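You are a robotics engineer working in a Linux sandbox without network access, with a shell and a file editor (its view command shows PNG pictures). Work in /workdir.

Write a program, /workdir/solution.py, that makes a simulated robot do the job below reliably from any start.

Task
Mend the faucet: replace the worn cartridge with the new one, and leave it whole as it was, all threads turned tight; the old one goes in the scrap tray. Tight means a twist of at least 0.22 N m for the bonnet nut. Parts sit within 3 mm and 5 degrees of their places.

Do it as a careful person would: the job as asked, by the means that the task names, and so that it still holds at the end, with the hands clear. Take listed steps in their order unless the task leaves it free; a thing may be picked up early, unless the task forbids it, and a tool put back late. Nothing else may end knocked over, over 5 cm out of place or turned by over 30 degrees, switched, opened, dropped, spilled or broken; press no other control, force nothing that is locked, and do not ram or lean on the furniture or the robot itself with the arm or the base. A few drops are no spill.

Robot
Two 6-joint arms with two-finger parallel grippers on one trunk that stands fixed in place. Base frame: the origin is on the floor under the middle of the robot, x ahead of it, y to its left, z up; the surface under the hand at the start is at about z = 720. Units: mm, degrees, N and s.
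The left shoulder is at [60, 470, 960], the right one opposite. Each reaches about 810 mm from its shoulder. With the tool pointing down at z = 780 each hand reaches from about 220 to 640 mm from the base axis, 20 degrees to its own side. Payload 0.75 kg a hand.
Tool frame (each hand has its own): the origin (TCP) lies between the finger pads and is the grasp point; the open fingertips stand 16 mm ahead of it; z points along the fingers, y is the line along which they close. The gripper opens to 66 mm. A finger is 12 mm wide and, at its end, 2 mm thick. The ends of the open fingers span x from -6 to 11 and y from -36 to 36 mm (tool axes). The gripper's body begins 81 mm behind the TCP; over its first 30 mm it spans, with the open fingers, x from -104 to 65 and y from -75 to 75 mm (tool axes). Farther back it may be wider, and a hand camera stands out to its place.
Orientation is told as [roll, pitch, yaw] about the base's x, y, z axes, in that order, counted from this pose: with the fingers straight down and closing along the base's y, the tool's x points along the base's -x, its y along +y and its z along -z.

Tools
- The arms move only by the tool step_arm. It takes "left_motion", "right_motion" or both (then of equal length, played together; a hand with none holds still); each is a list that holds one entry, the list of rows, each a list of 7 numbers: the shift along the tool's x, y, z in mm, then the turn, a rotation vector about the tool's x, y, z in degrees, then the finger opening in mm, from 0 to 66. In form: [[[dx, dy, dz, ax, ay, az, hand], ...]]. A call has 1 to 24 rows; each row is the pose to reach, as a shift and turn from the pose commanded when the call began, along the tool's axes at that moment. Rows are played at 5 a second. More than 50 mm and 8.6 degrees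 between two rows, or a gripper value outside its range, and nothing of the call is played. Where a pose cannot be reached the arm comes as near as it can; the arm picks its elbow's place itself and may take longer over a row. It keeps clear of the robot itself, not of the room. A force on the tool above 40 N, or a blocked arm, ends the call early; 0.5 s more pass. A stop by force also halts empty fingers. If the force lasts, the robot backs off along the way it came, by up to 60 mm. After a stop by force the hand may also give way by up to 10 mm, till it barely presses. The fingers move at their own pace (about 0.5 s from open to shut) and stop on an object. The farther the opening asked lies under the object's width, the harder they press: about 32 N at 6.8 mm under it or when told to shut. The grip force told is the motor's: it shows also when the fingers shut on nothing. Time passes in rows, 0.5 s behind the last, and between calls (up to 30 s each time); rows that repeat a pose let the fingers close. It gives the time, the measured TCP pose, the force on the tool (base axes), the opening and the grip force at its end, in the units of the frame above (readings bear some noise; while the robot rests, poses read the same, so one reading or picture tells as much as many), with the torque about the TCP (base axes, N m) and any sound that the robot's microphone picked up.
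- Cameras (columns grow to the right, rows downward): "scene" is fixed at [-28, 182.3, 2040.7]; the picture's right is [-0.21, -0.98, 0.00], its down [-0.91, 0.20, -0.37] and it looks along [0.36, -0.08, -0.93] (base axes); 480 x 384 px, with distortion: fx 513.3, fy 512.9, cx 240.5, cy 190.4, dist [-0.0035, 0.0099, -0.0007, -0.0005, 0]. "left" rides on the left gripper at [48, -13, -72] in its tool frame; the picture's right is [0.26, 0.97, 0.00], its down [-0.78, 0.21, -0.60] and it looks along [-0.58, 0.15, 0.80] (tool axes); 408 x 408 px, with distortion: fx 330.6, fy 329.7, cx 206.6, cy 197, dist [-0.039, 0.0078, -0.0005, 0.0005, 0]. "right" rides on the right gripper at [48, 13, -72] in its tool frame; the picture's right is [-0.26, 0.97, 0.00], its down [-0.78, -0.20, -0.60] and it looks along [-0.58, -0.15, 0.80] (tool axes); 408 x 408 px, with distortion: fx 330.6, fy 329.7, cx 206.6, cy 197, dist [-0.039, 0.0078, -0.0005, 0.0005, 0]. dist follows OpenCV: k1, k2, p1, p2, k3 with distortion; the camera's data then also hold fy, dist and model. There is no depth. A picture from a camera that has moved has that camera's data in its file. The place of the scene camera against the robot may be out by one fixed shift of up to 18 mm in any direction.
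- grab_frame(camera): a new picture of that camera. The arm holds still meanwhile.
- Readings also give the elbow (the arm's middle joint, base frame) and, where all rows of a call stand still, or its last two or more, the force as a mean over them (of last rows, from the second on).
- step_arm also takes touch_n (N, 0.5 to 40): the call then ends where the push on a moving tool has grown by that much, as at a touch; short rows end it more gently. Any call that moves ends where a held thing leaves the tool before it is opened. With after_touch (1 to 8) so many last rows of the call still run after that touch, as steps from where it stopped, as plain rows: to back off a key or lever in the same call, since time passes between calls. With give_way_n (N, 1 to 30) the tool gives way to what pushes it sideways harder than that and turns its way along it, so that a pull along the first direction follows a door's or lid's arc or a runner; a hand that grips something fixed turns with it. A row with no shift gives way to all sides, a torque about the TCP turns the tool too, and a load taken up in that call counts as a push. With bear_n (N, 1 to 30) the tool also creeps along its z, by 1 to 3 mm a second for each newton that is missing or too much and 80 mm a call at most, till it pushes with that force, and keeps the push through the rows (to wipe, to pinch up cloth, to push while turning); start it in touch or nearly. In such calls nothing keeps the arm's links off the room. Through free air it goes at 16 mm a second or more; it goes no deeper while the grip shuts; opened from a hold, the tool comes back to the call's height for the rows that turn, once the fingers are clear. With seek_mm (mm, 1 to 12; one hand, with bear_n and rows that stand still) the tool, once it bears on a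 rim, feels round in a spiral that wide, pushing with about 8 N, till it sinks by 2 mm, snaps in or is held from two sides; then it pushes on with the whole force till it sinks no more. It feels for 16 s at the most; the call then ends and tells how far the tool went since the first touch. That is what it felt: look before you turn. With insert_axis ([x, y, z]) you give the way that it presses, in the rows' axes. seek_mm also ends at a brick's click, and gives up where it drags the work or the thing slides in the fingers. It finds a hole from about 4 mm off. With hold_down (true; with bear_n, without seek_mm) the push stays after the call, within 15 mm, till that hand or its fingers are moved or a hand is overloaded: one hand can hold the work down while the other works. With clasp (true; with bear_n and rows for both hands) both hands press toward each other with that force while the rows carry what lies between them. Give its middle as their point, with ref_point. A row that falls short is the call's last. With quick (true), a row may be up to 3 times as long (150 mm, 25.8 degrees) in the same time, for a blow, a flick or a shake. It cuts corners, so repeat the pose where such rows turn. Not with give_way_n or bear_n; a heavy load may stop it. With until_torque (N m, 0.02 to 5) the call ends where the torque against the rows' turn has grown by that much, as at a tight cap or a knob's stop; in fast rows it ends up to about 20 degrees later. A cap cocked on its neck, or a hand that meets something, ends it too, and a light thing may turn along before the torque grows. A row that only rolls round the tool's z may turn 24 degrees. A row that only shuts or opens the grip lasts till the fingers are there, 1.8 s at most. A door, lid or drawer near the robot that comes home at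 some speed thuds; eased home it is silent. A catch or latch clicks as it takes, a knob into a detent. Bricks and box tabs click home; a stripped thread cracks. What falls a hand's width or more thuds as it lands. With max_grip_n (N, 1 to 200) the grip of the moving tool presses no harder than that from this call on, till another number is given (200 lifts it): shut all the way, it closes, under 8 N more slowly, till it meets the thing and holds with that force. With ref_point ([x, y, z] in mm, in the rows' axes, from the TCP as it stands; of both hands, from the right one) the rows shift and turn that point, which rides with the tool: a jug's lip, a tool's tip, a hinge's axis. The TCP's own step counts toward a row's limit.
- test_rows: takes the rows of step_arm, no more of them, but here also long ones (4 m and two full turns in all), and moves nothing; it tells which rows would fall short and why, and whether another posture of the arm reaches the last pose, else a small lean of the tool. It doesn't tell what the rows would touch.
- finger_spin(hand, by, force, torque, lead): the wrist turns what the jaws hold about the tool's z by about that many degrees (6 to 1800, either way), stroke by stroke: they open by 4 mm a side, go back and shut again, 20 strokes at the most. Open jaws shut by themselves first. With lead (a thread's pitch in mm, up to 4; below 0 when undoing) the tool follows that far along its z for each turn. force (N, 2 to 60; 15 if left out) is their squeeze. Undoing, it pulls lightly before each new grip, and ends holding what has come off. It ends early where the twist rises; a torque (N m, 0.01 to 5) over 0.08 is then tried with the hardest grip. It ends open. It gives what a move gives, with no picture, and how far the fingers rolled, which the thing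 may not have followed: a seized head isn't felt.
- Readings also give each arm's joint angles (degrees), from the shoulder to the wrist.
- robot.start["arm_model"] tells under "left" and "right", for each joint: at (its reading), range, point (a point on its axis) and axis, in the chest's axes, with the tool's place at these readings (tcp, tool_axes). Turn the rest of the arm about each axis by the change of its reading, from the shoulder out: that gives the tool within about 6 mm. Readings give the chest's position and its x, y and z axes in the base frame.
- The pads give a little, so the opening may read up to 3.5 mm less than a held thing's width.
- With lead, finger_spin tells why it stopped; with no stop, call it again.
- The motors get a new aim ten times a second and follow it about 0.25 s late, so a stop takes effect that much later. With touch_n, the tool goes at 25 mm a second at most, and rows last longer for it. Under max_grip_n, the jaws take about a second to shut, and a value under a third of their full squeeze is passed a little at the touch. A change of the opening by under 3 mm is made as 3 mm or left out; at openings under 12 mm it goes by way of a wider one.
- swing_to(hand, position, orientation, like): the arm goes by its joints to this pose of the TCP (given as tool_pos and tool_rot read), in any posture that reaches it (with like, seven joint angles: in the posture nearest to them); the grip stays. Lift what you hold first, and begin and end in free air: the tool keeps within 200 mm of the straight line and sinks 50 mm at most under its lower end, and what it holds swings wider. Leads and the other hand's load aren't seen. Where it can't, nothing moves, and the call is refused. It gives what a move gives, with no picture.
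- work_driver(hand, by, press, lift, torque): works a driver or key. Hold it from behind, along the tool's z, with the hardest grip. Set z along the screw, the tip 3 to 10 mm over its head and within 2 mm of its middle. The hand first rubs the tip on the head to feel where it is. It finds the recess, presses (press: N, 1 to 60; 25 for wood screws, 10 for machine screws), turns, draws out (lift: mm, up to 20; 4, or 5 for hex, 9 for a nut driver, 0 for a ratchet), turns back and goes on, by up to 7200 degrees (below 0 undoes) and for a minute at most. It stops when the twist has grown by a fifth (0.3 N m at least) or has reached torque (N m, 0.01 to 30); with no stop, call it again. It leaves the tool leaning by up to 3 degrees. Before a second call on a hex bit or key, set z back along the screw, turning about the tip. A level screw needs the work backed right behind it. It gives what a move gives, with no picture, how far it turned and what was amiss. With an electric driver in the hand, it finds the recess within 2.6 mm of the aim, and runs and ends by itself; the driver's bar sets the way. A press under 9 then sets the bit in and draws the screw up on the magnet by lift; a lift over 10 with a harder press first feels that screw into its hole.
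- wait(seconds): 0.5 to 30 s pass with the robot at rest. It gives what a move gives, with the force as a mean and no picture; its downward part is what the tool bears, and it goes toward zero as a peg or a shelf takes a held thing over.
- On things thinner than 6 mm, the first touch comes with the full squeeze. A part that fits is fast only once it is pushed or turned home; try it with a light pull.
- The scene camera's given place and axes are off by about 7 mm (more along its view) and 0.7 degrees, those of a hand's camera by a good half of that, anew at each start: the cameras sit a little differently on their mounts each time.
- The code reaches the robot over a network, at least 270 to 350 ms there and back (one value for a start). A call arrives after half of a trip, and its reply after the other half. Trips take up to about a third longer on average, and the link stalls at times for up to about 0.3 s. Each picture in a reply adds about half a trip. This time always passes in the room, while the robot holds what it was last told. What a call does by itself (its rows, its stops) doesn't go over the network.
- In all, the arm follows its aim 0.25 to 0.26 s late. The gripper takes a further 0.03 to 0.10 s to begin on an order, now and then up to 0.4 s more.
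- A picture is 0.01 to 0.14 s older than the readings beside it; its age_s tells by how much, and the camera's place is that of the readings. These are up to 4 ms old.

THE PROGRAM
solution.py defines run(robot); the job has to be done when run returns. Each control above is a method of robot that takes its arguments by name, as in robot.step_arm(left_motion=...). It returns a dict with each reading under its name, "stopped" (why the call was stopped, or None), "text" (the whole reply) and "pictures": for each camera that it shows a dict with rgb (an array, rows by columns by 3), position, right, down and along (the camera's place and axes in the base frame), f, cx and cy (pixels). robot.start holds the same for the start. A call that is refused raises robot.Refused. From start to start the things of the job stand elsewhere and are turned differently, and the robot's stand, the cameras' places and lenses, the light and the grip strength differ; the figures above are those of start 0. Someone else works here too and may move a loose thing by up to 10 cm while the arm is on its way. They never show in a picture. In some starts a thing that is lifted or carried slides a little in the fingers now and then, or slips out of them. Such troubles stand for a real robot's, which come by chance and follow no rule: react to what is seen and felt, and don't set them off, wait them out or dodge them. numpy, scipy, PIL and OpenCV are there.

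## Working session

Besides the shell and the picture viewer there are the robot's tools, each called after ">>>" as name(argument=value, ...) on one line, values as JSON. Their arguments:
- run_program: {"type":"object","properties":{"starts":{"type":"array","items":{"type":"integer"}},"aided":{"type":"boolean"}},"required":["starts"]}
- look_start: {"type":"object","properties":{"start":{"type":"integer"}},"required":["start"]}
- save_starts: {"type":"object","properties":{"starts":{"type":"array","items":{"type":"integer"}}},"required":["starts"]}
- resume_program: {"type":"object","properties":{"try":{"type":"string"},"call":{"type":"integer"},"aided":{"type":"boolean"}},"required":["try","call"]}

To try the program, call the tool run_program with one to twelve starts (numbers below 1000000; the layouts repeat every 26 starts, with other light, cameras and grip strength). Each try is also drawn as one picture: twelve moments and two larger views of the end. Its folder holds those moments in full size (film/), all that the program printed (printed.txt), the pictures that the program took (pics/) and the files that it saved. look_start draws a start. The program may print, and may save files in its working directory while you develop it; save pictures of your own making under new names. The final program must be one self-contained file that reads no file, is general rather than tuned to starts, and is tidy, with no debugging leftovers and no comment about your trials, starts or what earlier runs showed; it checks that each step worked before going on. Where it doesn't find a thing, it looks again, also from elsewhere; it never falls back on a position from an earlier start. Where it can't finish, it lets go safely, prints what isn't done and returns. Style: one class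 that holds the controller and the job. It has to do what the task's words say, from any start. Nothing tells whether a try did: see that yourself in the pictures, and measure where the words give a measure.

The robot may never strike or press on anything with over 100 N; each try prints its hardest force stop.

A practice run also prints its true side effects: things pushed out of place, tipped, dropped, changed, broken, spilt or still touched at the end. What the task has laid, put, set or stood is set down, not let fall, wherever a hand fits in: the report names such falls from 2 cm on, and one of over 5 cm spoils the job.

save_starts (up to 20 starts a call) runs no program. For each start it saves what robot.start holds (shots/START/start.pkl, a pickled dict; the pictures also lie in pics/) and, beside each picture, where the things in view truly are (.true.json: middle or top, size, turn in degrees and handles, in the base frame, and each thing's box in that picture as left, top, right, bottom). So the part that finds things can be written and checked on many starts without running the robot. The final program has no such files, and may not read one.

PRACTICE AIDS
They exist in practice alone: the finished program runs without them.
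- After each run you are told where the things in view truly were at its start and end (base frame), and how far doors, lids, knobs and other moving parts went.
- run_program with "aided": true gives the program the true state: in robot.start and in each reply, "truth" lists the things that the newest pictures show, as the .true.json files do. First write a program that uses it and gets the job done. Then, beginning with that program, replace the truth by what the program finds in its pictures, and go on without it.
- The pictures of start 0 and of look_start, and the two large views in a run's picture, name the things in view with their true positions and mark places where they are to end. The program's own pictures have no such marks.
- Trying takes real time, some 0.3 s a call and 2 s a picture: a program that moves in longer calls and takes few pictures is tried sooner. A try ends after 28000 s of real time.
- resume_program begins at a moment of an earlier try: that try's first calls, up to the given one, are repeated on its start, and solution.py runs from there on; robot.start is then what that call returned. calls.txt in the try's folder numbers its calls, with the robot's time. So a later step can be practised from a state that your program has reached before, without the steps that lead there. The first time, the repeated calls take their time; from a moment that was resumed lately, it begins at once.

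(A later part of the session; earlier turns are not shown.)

```bash
cd /workdir; wc -l src/*.py; cat src/p1.py
```

```text
  686 src/p1.py
  191 src/p2.py
  266 src/p3.py
  324 src/p4.py
  302 src/p5.py
 1769 total
"""Mend a faucet: strip it, scrap the worn cartridge, fit the new one and build it up again.

Units are mm, degrees and N. Poses are 4 x 4 matrices. A part's frame has its origin in the
middle of its underside, z up, and x toward its key or handle.
"""
import itertools
from contextlib import suppress
from types import SimpleNamespace

import cv2
import numpy as np
from scipy.optimize import least_squares
from scipy.spatial.distance import cdist
from scipy.spatial.transform import Rotation

TABLE = 720.0
HANDS = ("left", "right")
JOINTS = [0, 1, 3, 4, 5, 6]
UP = np.array([0.0, 0.0, 1.0])
FINGERS_DOWN = np.diag([-1.0, 1.0, -1.0, 1.0])
ALONE = np.eye(4)
STIFFNESS = np.array([1.6, 1.75, 2.2, 0.3, 0.6, 0.23])  # of the joints, N m a degree
WRIST = 200.0  # from the wrist's centre to the TCP
REACH = 596.0  # from the shoulder to the wrist's centre
OPEN = 66.0
SLAB = 38.6  # height of the slab that the faucet stands on
RIM = 129.0  # height of the faucet's threaded rim over the table
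TIGHT = 0.48  # twist that the nut is turned to, N m, of which the wrist's friction takes a tenth
# How far an arm may be off: joint zeros, shift and tilt of its foot, shift and turn of its camera.
ARM_ERROR = np.array([1.5, 1.2, 1.2, 3, 3, 2, 3, 3, 3, .3, .3, .1, 4, 4, 5, .4, .4, .4])


# ---------------------------------------------------------------- poses

def pose(shift=(0, 0, 0), turn=(0, 0, 0)):
    matrix = np.eye(4)
    matrix[:3, :3] = cv2.Rodrigues(np.radians(np.asarray(turn, float)))[0]
    matrix[:3, 3] = shift
    return matrix


def from_axes(place, axes):
    return pose(place, Rotation.from_matrix(np.array(axes, float).T).as_rotvec(degrees=True))


def upright(place, yaw=0.0):
    return pose(place, (0, 0, yaw))


def tipping(direction, onto):
    """The shortest turn that takes one direction onto another."""
    return pose(turn=Rotation.align_vectors([onto], [direction])[0].as_rotvec(degrees=True))


def inverse(matrix):
    return np.linalg.inv(matrix)


def carry(matrix, points):
    return np.asarray(points, float) @ matrix[:3, :3].T + matrix[:3, 3]


def raised(matrix, height):
    return pose((0, 0, height)) @ matrix


def rotvec(matrix):
    return Rotation.from_matrix(matrix[:3, :3]).as_rotvec(degrees=True)


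def nudged(matrix, step):
    """The pose shifted and turned along its own axes."""
    return matrix @ pose(step[:3], step[3:])


def between(first, second):
    """The step that takes the first pose to the second, along the first one's axes."""
    step = inverse(first) @ second
    return np.r_[step[:3, 3], rotvec(step)]


def gap_to(first, second):
    """The shift and turn from the first pose to the second, along the base's axes."""
    return np.r_[second[:3, 3] - first[:3, 3], rotvec(second @ inverse(first))]


def yaw_of(matrix):
    return np.degrees(np.arctan2(matrix[1, 0] - matrix[0, 1], matrix[0, 0] + matrix[1, 1]))


def tilt_of(matrix):
    return np.degrees(np.arccos(np.clip(matrix[2, 2], -1, 1)))


def wrapped(angle):
    return (angle + 180) % 360 - 180


def norm(vector, axis=None):
    return np.linalg.norm(vector, axis=axis)


# ---------------------------------------------------------------- shapes

def rectangle(x0, x1, y0, y1):
    return [(x0, y0), (x1, y0), (x1, y1), (x0, y1)]


def sides(corners):
    return list(zip(corners, corners[1:] + corners[:1]))


def turned(corners, angle):
    return [tuple(carry(upright((0, 0, 0), angle), (x, y, 0))[:2]) for x, y in corners]


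# wall: (radius, z) up the outside. holes: (radius, bottom, top). rings: edges (radius, z, x, y).
# under: (radius, z) of more rings, which show when it is seen from the side or from below. lines: more edges.
# blocks: (corners, bottom, top, rise along x, which edges show: top, bottom, vertical).
# berth: how much more room the arms give it.
CARTRIDGE = dict(
    wall=[(17.5, 0), (17.5, 34.5), (12, 34.6), (12, 49.5)],
    under=[(17.5, 0), (17.5, 6), (12, 34.6)],
    rings=[(17.5, 3, 0, 0), (17.5, 34.5, 0, 0), (12, 49.5, 0, 0)],
    blocks=[(rectangle(-5, 5, -5, 5), 49.5, 75.9, 0, "tbv"), (rectangle(16, 20.4, -2.3, 2.3), 1, 32.5, 0, "tv")])
SHAPES = dict(
    faucet=dict(
        wall=[(36, SLAB), (36, 42), (28.4, 47), (28.4, 120), (22.9, 120.1), (22.9, 129)],
        holes=[(18.3, 95.4, 130)],
        rings=[(36, SLAB, 0, 0), (28.4, 120, 0, 0), (22.9, 129, 0, 0), (18.3, 126.6, 0, 0),
               (3.2, 95.4, -3.8, 7), (3.2, 95.4, -3.8, -7)],
        blocks=[(rectangle(-59.3, 59.3, -84.6, 84.6), 14, SLAB, 0, "t"),
                (rectangle(-80, 80, 45, 80), 0, 14, 0, ""), (rectangle(-80, 80, -80, -45), 0, 14, 0, ""),
                (turned(rectangle(20, 160, -11, 11), -68), 75, 118, 0, "")]),
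    lever=dict(
        wall=[(21.8, 0), (21.8, 21.4), (16.9, 28.8)],
        rings=[(21.8, 0, 0, 0), (21.8, 21.4, 0, 0), (16.9, 28.8, 0, 0), (2.9, 28.8, 0, 5), (2.9, 28.8, 0, -5)],
        under=[],
        lines=[((*a, 0), (*b, 0)) for a, b in sides(rectangle(-5.5, 5.5, -5.5, 5.5))],
        blocks=[([(15, -11), (82, -7.2), (82, 7.2), (15, 11)], 14.8, 20.3, 0.19, "t")]),
    dome=dict(
        wall=[(28.4, 0), (28.4, 25), (24.4, 30), (13.3, 32)],
        holes=[(13.3, -1, 33), (26.5, -1, 28)],
        under=[(26.5, 0), (13.3, 29)],
        rings=[(28.4, 0, 0, 0), (28.4, 25, 0, 0), (24.4, 30, 0, 0), (13.3, 32, 0, 0)]),
    nut=dict(
        wall=[(25.5, 0), (25.5, 11.4)],
        holes=[(12.4, -1, 23), (23.4, -1, 8)],
        under=[(23.4, 0), (12.4, 8)],
        rings=[(25.5, 0, 0, 0), (25.5, 11.4, 0, 0), (12.4, 22.4, 0, 0)],
        blocks=[([turned([(20.8, 0)], a)[0] for a in range(0, 360, 60)], 11, 22.4, 0, "t")]),
    worn=CARTRIDGE,
    new=CARTRIDGE,
    tray=dict(
        blocks=[(rectangle(-65, 65, 45, 50), 0, 28, 0, "t"), (rectangle(-65, 65, -50, -45), 0, 28, 0, "t"),
                (rectangle(60, 65, -50, 50), 0, 28, 0, "t"), (rectangle(-65, -60, -50, 50), 0, 28, 0, "t")]),
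    leaflet=dict(blocks=[(rectangle(0, 302, -210, 210), -60, 0, 0, "")], berth=18),
    table=dict(blocks=[(rectangle(-2000, 2000, -2000, 2000), -200, 0, 0, "")], berth=-4),
    trunk=dict(blocks=[(rectangle(-250, 185, -590, 590), 790, 840, 0, "")], berth=10))

ANY_TURN = sorted(range(-160, 181, 20), key=abs)
UPRIGHT, LYING, OVERTURNED = (0, 0, 1), (1, 0, 0), (0, 0, -1)
# seat: height of its underside on the faucet. entry: how far above the seat it first meets its fit.
# vague: how little its own turn is known. top: height and opening at which the fingertips can press it home.
# grips: for each of its directions that can be up when it rests, the ways to take it:
# (place of the TCP, width that the jaws close on, turns of the hand with the best first).
CARTRIDGE_PART = dict(seat=94.5, entry=34.5, vague=25, top=(49.5, 16), grips={
    UPRIGHT: [((0, 0, 69), 12, (0, 90, -90, 180))],
    LYING: [((3.5, 0, 62), 12, (180,)), ((3.5, 0, 18), 36.5, (0, 180))]})
PARTS = dict(
    lever=dict(seat=153.0, entry=17.5, vague=8, top=(28.8, 0), grips={
        UPRIGHT: [((0, 0, 21), 43.6, (0, 25, -25, 180, 155, -155, 35, -35, 145, -145))],
        (0.08, 0, -0.997): [((0, 0, -1), 43.6, ANY_TURN)],
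        (-0.16, 0.987, 0): [((56, 8.5, 28.2), 6, (0,))],
        (-0.16, -0.987, 0): [((56, -8.5, 28.2), 6, (0,))]}),
    dome=dict(seat=120.0, entry=12.5, vague=0.01, top=(31.3, 34), grips={
        UPRIGHT: [((0, 0, 25), 56.8, ANY_TURN)],
        OVERTURNED: [((0, 0, 4), 56.8, ANY_TURN)],
        LYING: [((8, 0, 13), 56.8, (0, 180))]}),
    nut=dict(seat=121.0, entry=11.0, vague=17, grips={
        UPRIGHT: [((0, 0, 21), 51, ANY_TURN)],
        OVERTURNED: [((0, 0, -2), 51, ANY_TURN)],
        LYING: [((8, 0, 6), 51, (0, 180))]}),
    worn=CARTRIDGE_PART,
    new=CARTRIDGE_PART)
NUT_GRIP, NUT_WIDTH, _ = PARTS["nut"]["grips"][UPRIGHT][0]
NAMES = dict(lever="lever", dome="dome", nut="bonnet nut", worn="worn cartridge", new="new cartridge", tray="scrap tray")
STEPS = (("lever", "table"), ("dome", "table"), ("nut", "table"), ("worn", "tray"),
         ("new", "faucet"), ("nut", "faucet"), ("dome", "faucet"), ("lever", "faucet"))
ROUND = ("dome", "nut")
SNAPPING = ("dome", "lever")
CARTRIDGES = ("worn", "new")


def finger_shape(width):
    """The edges of the two fingers that the hand's camera sees, in the tool frame."""
    lines = []
    for side in (-1, 1):
        flip = np.array([1, side, 1])
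        inner = width / 2 + 0.05
        lines += [(flip * (8.6, inner + 3.1, 13), flip * (12.6, inner + 11.8, -7)),
                  (flip * (7.0, inner, 16), flip * (-0.8, inner, 16)),
                  (flip * (-2.8, inner + 0.3, 13), flip * (-19.6, inner + 5.0, -34))]
    return dict(lines=lines)


def outline(shape, eye):
    """Points on a shape's edges and contours as seen from the eye, with the edges' directions."""
    points, along = [], []
    lines = list(shape.get("lines", []))
    low = eye[2] < 0.4 * norm(eye)
    for radius, z, x, y in shape.get("rings", []) + [(*ring, 0, 0) for ring in shape.get("under", []) if low]:
        t = np.linspace(0, 2 * np.pi, max(16, int(2.5 * radius)), endpoint=False)
        points.append(np.c_[x + radius * np.cos(t), y + radius * np.sin(t), z + 0 * t])
        along.append(np.c_[-np.sin(t), np.cos(t), 0 * t])
    wall = shape.get("wall", [])
    for (r0, z0), (r1, z1) in zip(wall, wall[1:]):
        if z1 - z0 > 9 and r0 == r1:
            spread = np.arccos(min(1, r0 / (np.hypot(*eye[:2]) + 1e-6)))
            for t in np.arctan2(eye[1], eye[0]) + np.array([-spread, spread]):
                lines.append([(r0 * np.cos(t), r0 * np.sin(t), z) for z in (z0, z1)])
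    for corners, bottom, top, rise, shown in shape.get("blocks", []):
        for a, b in sides(corners):
            for kind, ends in (("t", ((a, top), (b, top))), ("b", ((a, bottom), (b, bottom))),
                               ("v", ((a, bottom), (a, top)))):
                if kind in shown or (low and kind == "b" and "under" in shape):
                    lines.append([(x, y, z + rise * x) for (x, y), z in ends])
    for a, b in np.array(lines, float):
        count = max(2, int(0.7 * norm(b - a) ** 0.8))
        points.append(a + np.linspace(0, 1, count + 2)[1:-1, None] * (b - a))
        along.append(np.tile((b - a) / norm(b - a), (count, 1)))
    return np.vstack(points), np.vstack(along)


def inside(shape, points, skin=0.3):
    x, y, z = np.moveaxis(points, -1, 0)
    radius = np.hypot(x, y)
    solid = np.zeros(x.shape, bool)
    if "wall" in shape:
        r, h = np.array(shape["wall"], float).T
        solid = (z > h[0] + skin) & (z < h[-1] - skin) & (radius < np.interp(z + skin, h, r) - skin)
    for corners, bottom, top, rise, _ in shape.get("blocks", []):
        block = (z - rise * x > bottom + skin) & (z - rise * x < top - skin)
        for (xa, ya), (xb, yb) in sides(corners):
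            block &= (xb - xa) * (y - ya) - (yb - ya) * (x - xa) > skin * np.hypot(xb - xa, yb - ya)
        solid |= block
    for size, bottom, top in shape.get("holes", []):
        solid &= (radius > size + skin) | (z < bottom - skin) | (z > top + skin)
    return solid


def hidden(points, eye, solids):
    """Which points one of the solids (shape, pose) hides from the eye."""
    toward = (eye - points) / norm(eye - points, 1)[:, None]
    rays = points[:, None] + np.r_[1:12:1.5, 13:40:3, 40:190:6][None, :, None] * toward[:, None]
    covered = np.zeros(len(points), bool)
    for shape, place in solids:
        covered |= inside(shape, carry(inverse(place), rays)).any(1)
    return covered


# ---------------------------------------------------------------- pictures

def camera_pose(picture):
    return from_axes(picture["position"], [picture[key] for key in ("right", "down", "along")])


def make_view(picture, camera):
    """A picture made ready for measuring: its edge strengths and its colours with the cast taken out."""
    rgb = cv2.GaussianBlur(np.float32(picture["rgb"]), (0, 0), 0.8)
    gx, gy = (cv2.Scharr(rgb, -1, *order, scale=1 / 32) for order in ((1, 0), (0, 1)))
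    lit = rgb[rgb.min(2) > 0.5 * np.percentile(rgb.min(2), 80)]
    return dict(
        camera=camera,
        focus=np.array([picture["f"], picture.get("fy", picture["f"])]),
        centre=np.array([picture["cx"], picture["cy"]]),
        dist=np.array(picture.get("dist", np.zeros(5)), float),
        colour=rgb / np.float32(np.median(lit, 0)),
        tensor=np.dstack([(gx * gx - gy * gy).mean(2), 2 * (gx * gy).mean(2)]),
        grain=max(2.5, 2.2 * float(np.median(np.sqrt((gx * gx + gy * gy).mean(2))))),
        free=np.pad(np.ones(np.array(rgb.shape[:2]) - 6, np.float32), 3))


def project(view, points):
    local = carry(inverse(view["camera"]), points)
    x, y = np.moveaxis(np.clip(local[..., :2] / np.maximum(local[..., 2:], 1), -1.5, 1.5), -1, 0)
    k1, k2, p1, p2, k3 = view["dist"]
    r = x * x + y * y
    scale = 1 + r * (k1 + r * (k2 + r * k3))
    bent = np.stack([x * scale + 2 * p1 * x * y + p2 * (r + 2 * x * x),
                     y * scale + p1 * (r + 2 * y * y) + 2 * p2 * x * y], -1)
    return bent * view["focus"] + view["centre"]


def sight_line(view, pixel):
    flat = np.array([[(pixel - view["centre"]) / view["focus"]]])
    return view["camera"][:3, :3] @ np.r_[cv2.undistortPoints(flat, np.eye(3), view["dist"]).ravel(), 1]


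def on_level(view, pixel, z):
    """Where the line of sight through a pixel meets the height z."""
    eye, line = view["camera"][:3, 3], sight_line(view, pixel)
    return eye + line * (z - eye[2]) / min(line[2], -1e-3)


def sample(image, pixels):
    flat = np.float32(pixels).reshape(-1, 2)
    grid = np.pad(flat, ((0, -len(flat) % 1024 or 1024), (0, 0))).reshape(-1, 1024, 2)
    values = cv2.remap(image, grid, None, cv2.INTER_LINEAR).reshape(-1, *image.shape[2:])
    return values[:len(flat)].reshape(*pixels.shape[:-1], *image.shape[2:])


def across(tensor, normal):
    """The strength of edges that have this normal."""
    nx, ny = np.moveaxis(normal, -1, 0)
    return np.sqrt(np.maximum(tensor[..., 0] * (nx * nx - ny * ny) + tensor[..., 1] * 2 * nx * ny, 0))


def drawn(view, place, points, along):
    """Where edge points fall in the picture, and the edges' normals there."""
    pixels = project(view, carry(place, points))
    tangent = project(view, carry(place, points + 0.2 * along)) - pixels
    return pixels, tangent[:, ::-1] * (1, -1) / (norm(tangent, 1)[:, None] + 1e-9)


def seen_edges(view, group, place, blockers):
    """The edge points of a rigid group of (shape, pose) that nothing solid hides, in the group's frame."""
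    eye = carry(inverse(place), view["camera"][:3, 3])
    edges = [(local, *outline(shape, carry(inverse(local), eye))) for shape, local in group]
    points = np.vstack([carry(local, p) for local, p, _ in edges])
    along = np.vstack([t @ local[:3, :3].T for local, _, t in edges])
    shown = ~hidden(points, eye, group + [(shape, inverse(place) @ at) for shape, at in blockers])
    return points[shown], along[shown]
< truncated lines 341-418 >
..., du = np.unravel_index(votes.argmax(), votes.shape)
        results.append((float(votes.max()), place, centre, np.array([du, dv]) - window))
    best = []
    for score, place, centre, shift in sorted(results, key=lambda result: -result[0])[:4]:
        pixel = project(view, centre)
        distance = carry(inverse(view["camera"]), centre)[2]
        best.append((score, pose((sight_line(view, pixel + shift) - sight_line(view, pixel)) * distance) @ place))
    return best


def locate(view, group, expected, spread, window, tries, blockers=()):
    """The pose near the expected one that the picture's edges bear out best."""
    starts = [expected] + [place for _, place in search(view, group, expected, spread, window, tries, blockers)]
    fits = [refine(view, group, start, expected, spread, blockers) for start in starts]
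    return max(fits, key=lambda fit: fit["support"] * min(1, 0.5 + fit["shown"]))


def tints(view):
    """How red, blue and yellow each pixel is."""
    if "tints" not in view:
        r, g, b = np.moveaxis(view["colour"], -1, 0)
        level = view["colour"].max(2) + 0.15
        view["tints"] = dict(red=(r - g - np.maximum(g - b, 0)) / level, blue=(b - r) / level,
                             yellow=(np.minimum(r, 1.3 * g) - b) / level)
    return view["tints"]


def blobs(mask, least):
    """(pixel, area) of a mask's patches, the largest first."""
    count, _, stats, centres = cv2.connectedComponentsWithStats(np.uint8(mask))
    found = [(centres[i], stats[i, 4]) for i in range(1, count) if stats[i, 4] >= least]
    return sorted(found, key=lambda blob: -blob[1])


def lever_dots(view, z):
    """Poses of a lever whose red and blue dots would lie at the height z."""
    reds, blues = (blobs(tints(view)[name] * view["free"] > 0.22, 6)[:25] for name in ("red", "blue"))
    found = []
    for (red, red_area), (blue, blue_area) in itertools.product(reds, blues):
        a, b = on_level(view, red, z), on_level(view, blue, z)
        size = 2 * np.sqrt(red_area / np.pi) / (norm(red - blue) + 1e-6)
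        misfit = abs(np.log(norm(b - a) / 10 + 1e-6)) + abs(np.log(red_area / blue_area)) / 3 + abs(size - 0.58)
        if misfit < 0.7:
            yaw = np.degrees(np.arctan2(b[1] - a[1], b[0] - a[0])) - 90
            found.append((misfit, upright((a + b) / 2 - 28.8 * UP, yaw)))
    return [place for _, place in sorted(found, key=lambda item: item[0])]


PLAN_CORNER, PLAN_CELL, PLAN_SIZE = np.array([150.0, -600.0]), 4.0, (190, 300)


def plan_of(view, image, z):
    """An image of the view laid out on the level z, with x down the rows and y along them."""
    cells = np.stack(np.indices(PLAN_SIZE), -1) * PLAN_CELL + PLAN_CORNER
    return sample(image, project(view, np.dstack([cells, np.full(PLAN_SIZE, z)])))


def match_patches(plan, patches, yaws, count=1, apart=120):
    """Where on a plan a pattern of weighted rectangles (x0, x1, y0, y1, weight) answers best."""
    half = int(max(np.hypot(max(map(abs, p[:2])), max(map(abs, p[2:4]))) for p in patches) / PLAN_CELL) + 1
    grid = np.dstack([*(np.indices((2 * half + 1,) * 2) - half) * PLAN_CELL, np.zeros((2 * half + 1,) * 2)])
    answers = []
    for yaw in yaws:
        x, y, _ = np.moveaxis(carry(upright((0, 0, 0), -yaw), grid), -1, 0)
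        masks = [((x >= x0) & (x <= x1) & (y >= y0) & (y <= y1), weight) for x0, x1, y0, y1, weight in patches]
        kernel = sum(mask * weight / mask.sum() for mask, weight in masks)
        answers.append(cv2.filter2D(np.float32(plan), -1, np.float32(kernel)))
    best, turn, found = np.max(answers, 0), np.argmax(answers, 0), []
    for _ in range(count):
        cell = np.unravel_index(best.argmax(), best.shape)
        found.append((float(best[cell]), upright((*(np.array(cell) * PLAN_CELL + PLAN_CORNER), TABLE), yaws[turn[cell]])))
        cv2.circle(best, (int(cell[1]), int(cell[0])), int(apart / PLAN_CELL), -1, -1)
    return found


def framed(half_x, half_y, rim, weight):
    """A rectangle that counts for a place, in a frame that counts against it."""
    x, y = half_x + rim, half_y + rim
    return [(-half_x, half_x, -half_y, half_y, 1), (half_x + 6, x, -y, y, -weight / 4), (-x, -half_x - 6, -y, y, -weight / 4),
            (-x, x, half_y + 6, y, -weight / 4), (-x, x, -y, -half_y - 6, -weight / 4)]


def faucet_guesses(view):
    """(strength, place) where the faucet may stand: on a slab thick with dark specks, with plain table round it."""
    colour = plan_of(view, view["colour"], TABLE + 39)
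    grey = cv2.GaussianBlur(np.log(colour.max(2) + 0.3), (0, 0), 1.2)
    xx, yy, xy = (cv2.Sobel(grey, -1, *order) for order in ((2, 0), (0, 2), (1, 1)))
    specks = np.clip((xx + yy) / 2 - np.hypot((xx - yy) / 2, xy), 0.02, 0.12) * 100
    plain = (np.ptp(colour, axis=2) < 0.15) & (cv2.erode(plan_of(view, view["free"], TABLE + 39), np.ones((7, 7))) > 0.9)
    return match_patches(np.where(plain, specks, 2), framed(62, 85, 70, 1), range(0, 180, 15), 3)


def leaflet_guess(view, faucet):
    """(score, pose) of the leaflet: a white sheet that leans back behind the faucet, brighter than what surrounds it."""
    white = cv2.morphologyEx(view["colour"].min(2), cv2.MORPH_CLOSE, np.ones((3, 3)))
    table = np.median(sample(white, project(view, carry(faucet, [(x, y, 0) for x in range(-120, 121, 30)
                                                                for y in (-250, -200, -150, 150, 200, 250)]))))
    paper = np.tanh(np.log(white / table + 1e-3) / 0.25).clip(0) * view["free"] + 0.5 * (1 - view["free"])
    rim = ([(0, y, 1, 0) for y in range(-200, 201, 25)]
           + [(x, 210 * side, 0, -side) for x in range(20, 200, 25) for side in (-1, 1)])
    pairs = np.array([[(x + k * dx, y + k * dy, 0) for x, y, dx, dy in rim] for k in (10, -10)], float)
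    feet = np.array([(x, y, 0) for x in range(-330, -80, 8) for y in range(-240, 241, 8)], float)
    feet, best = feet @ faucet[:3, :3].T + faucet[:3, 3], (-1, None)
    for yaw in yaw_of(faucet) + np.arange(144, 217, 3):
        lean = upright((0, 0, 0), yaw) @ pose(turn=(0, -61.3, 0))
        inner, outer = sample(paper, project(view, carry(lean, pairs)[:, None] + feet[:, None]))
        scores = (inner - outer).mean(1)
        best = max(best, (float(scores.max()), pose(feet[scores.argmax()]) @ lean), key=lambda guess: guess[0])
    return best


def tray_guess(view):
    red = plan_of(view, np.float32(tints(view)["red"] > 0.25), TABLE + 20)
    return match_patches(red, framed(62, 47, 30, 0.5), range(0, 180, 5))[0]


def tinted_spots(view, tint, z):
    """(strength, place) of the patches of a tint that have about the size of a part, the strongest first."""
    plan = plan_of(view, np.float32(np.clip(tints(view)[tint], 0, 0.6)), z)
    return match_patches(plan, framed(14, 14, 40, 1), [0], 4)


def changed_spots(view, earlier):
    """Spots on the table where something of a part's size has come or gone since an earlier view."""
    change = abs(np.log((view["colour"] + 0.1) / (earlier["colour"] + 0.1))).max(2)
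    plan = plan_of(view, np.float32(change.clip(0.12, 0.5) - 0.12), TABLE + 18)
    found = match_patches(plan, framed(18, 18, 40, 0.3), [0], 20, 55)
    return [place[:3, 3] for strength, place in found if strength > 0.035]


def tint_share(view, tint, points):
    """The share of these points, as far as the view shows them, that have a tint; None if it shows too few."""
    pixels = project(view, points)
    shown = sample(view["free"], pixels) > 0.9
    return float(np.mean(sample(np.float32(tints(view)[tint]), pixels)[shown] > 0.2)) if shown.sum() > 3 else None


def keyed(view, place, blockers):
    """Of the four turns that a cartridge's square stem allows, the one that its red rib bears out."""
    rib = [(20.4, y, z) for y in (-1, 1) for z in range(6, 33, 5)] + [(x, y, 32.5) for x in (18.5, 19.5) for y in (-1, 0, 1)]
    scores = []
    for turn in (0, 90, 180, 270):
        turned_place = place @ pose(turn=turn * UP)
        points = carry(turned_place, rib)
        points = points[~hidden(points, view["camera"][:3, 3], [(CARTRIDGE, turned_place), *blockers])]
        share = tint_share(view, "red", points) if len(points) else None
        scores.append((0.3 if share is None else share - 0.1 / len(points), turned_place))
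    return max(scores, key=lambda item: item[0])[1]


def looks_right(view, name, place):
    """Whether a thing at this pose has the colour that it should have."""
    tint, radius, z = dict(new=("blue", 15, 34.5), worn=("blue", 15, 34.5), nut=("yellow", 16, 22.4),
                           dome=("yellow", 19, 31), lever=("yellow", 12, 29), tray=("red", 40, 4))[name]
    share = tint_share(view, tint, carry(place, [(*turned([(radius, 0)], a)[0], z) for a in range(0, 360, 15)]))
    return share is None or (share > 0.4) == (name in ("new", "nut", "tray"))


def find_part(view, name, expected, spread, window, blockers):
    """The fit of a thing near its expected pose, or None."""
    group = [(SHAPES[name], ALONE)]
    fit = locate(view, group, expected, np.array(spread, float), window, 40, blockers)
    if name in CARTRIDGES and tilt_of(expected) < 1:
        place = keyed(view, fit["pose"], blockers)
        fit = refine(view, group, place, place, np.array(spread, float), blockers)
    return fit if fit["support"] > 0.45 and fit["shown"] > 0.3 and looks_right(view, name, fit["pose"]) else None


def standing_guesses(view, name, around, blockers):
    """Poses at which a thing may stand on the table about a place, the likeliest first."""
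    if name == "lever":
        return lever_dots(view, TABLE + 28.8)[:3]
    if name == "tray":
        return [tray_guess(view)[1]]
    found = []
    for x, y in itertools.product(range(-160, 161, 40), repeat=2):
        spot = np.array([around[0] + x, around[1] + y, TABLE])
        distance = norm(spot - view["camera"][:3, 3])
        if sample(view["free"], project(view, spot + [[0, 0, 25]]))[0] > 0.5:
            found += search(view, [(SHAPES[name], ALONE)], upright(spot), np.array([0, 0, 0, 0, 0, PARTS[name]["vague"]]),
                            int(24 * view["focus"][0] / distance), 6, blockers)[:1]
    found = [(score, place) for score, place in found if looks_right(view, name, place)]
    return [upright((*place[:2, 3], TABLE), yaw_of(place)) for _, place in sorted(found, key=lambda item: -item[0])[:4]]


def body_of(name, place):
    """Points all over a part at a pose."""
    return carry(place, outline(SHAPES[name], -UP)[0])


def middle_of(name, place):
    points = body_of(name, ALONE)
    return carry(place, (points.min(0) + points.max(0)) / 2)


def attitude(name, place):
    """Of the directions that can be up when a part rests, the one that is most nearly so at a pose."""
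    return max(PARTS[name]["grips"], key=lambda up: place[2, :3] @ up)


def resting(name, up):
    """A part at rest on the level with one of its directions up, its middle over the origin."""
    place = tipping(up, UP)
    return pose(-np.r_[middle_of(name, place)[:2], body_of(name, place)[:, 2].min()]) @ place


def settled(name, place):
    """A pose as seen, rid of what is only noise: a slight lean, and the roll of a round thing on its side."""
    if tilt_of(place) < 9:
        return upright(place[:3, 3], yaw_of(place))
    if name != "lever":
        place = place @ pose(turn=np.degrees(np.arctan2(place[2, 1], place[2, 0])) * UP)
    up, middle = place[:3, :3] @ attitude(name, place), middle_of(name, place)
    return pose(middle) @ tipping(up, UP) @ pose(-middle) @ place if up[2] > 0.985 else place


def turned_like(name, place, other):
    """A part's pose with the turn about its own axis taken from another pose, where that turn doesn't matter."""
    free = name in ROUND or (name in CARTRIDGES and tilt_of(other) > 1)
    return place @ pose(turn=free * yaw_of(inverse(place) @ other) * UP)


def lying_poses(name, spot):
    """For each way up, the poses at which a part may lie on the level about a spot."""
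    return [[upright(spot, yaw) @ resting(name, up) for yaw in range(0, 90 if up[2] and name != "lever" else 360, 15)]
            for up in PARTS[name]["grips"]]


def perched_poses(name, seat):
    """For each degree of lean, the poses at which a part may have come to rest over its seat."""
    return [[raised(seat, height) @ pose(turn=carry(upright((0, 0, 0), toward), (0, lean, 0)))
             for height in np.linspace(0, PARTS[name]["entry"] + 12, 4) + lean / 4 for toward in range(0, 360, 45 if lean else 360)]
            for lean in (0, 20, 40)]


def likeliest(view, name, families, blockers):
    """Of each family of poses, the two that fit best when slid over the picture."""
    guesses, spread = [], np.array([0, 0, 2, 4, 4, 4 if name == "lever" else 15])
    for family in families:
        window = min(90, int(45 * view["focus"][0] / norm((family[0] - view["camera"])[:3, 3])))
        found = [best for place in family
                 for best in search(view, [(SHAPES[name], ALONE)], place, spread, window, 10, blockers)[:1]]
        guesses += [place for _, place in sorted(found, key=lambda item: -item[0])[:2]]
    return guesses


def borne_out(views, name, guess, levels, blockers):
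    """(score, pose): how well all the views agree on a part near a guess, resting on one of the levels if any are given."""
    spread, fits = np.array([4, 4, 4, 6, 6, 4 if name == "lever" else 20]), []
    for view in views:
        fits.append(locate(view, [(SHAPES[name], ALONE)], fits[0]["pose"] if fits else guess, spread, 10, 24, blockers))
    place, foot = fits[0]["pose"], body_of(name, fits[0]["pose"])[:, 2].min()
    doubt = min((abs(foot - level) for level in levels), default=0)
    doubt += norm(middle_of(name, place) - middle_of(name, fits[-1]["pose"]))
    score = np.mean([fit["support"] * min(1, 0.5 + fit["shown"]) for fit in fits]) - 0.01 * max(0, doubt - 6)
    return score * all(looks_right(view, name, place) for view in views), place


def headroom(name):
    """How far above its seat a part is clear of the faucet and its stem."""
    return PARTS[name]["entry"] + 12.5 if name in CARTRIDGES else max(30, 182 - PARTS[name]["seat"])


def grasps(name, up, exact, variant):
    """(pose of the tool in a part's frame, width) with one of its directions up; variant 0 has the best first.

    Exact work takes only those from straight above.
    """
    tilts = (0,) if exact else (0, 10, -10, 18, -18, 26, -26, 36, -36, 48, -48)
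    shifts = [(0, 0)]
    if name in CARTRIDGES and not exact:
        shifts += [(9, 0), (9, 7), (9, -7)] if up == UPRIGHT else [(6.5, lean) for lean in (20, -20, 38, -38)]
    return [(pose(point) @ tipping(UP, up) @ upright((lift - 10) * UP, turn) @ pose(turn=(lean, 0, 0))
             @ pose(turn=(0, tilt, 0)) @ pose(10 * UP, (180, 0, 0)), width)
            for (lift, lean), tilt, (point, width, turns) in itertools.product(shifts, tilts, PARTS[name]["grips"][up])
            for turn in np.roll(turns, -variant * (len(turns) // 4))]
```

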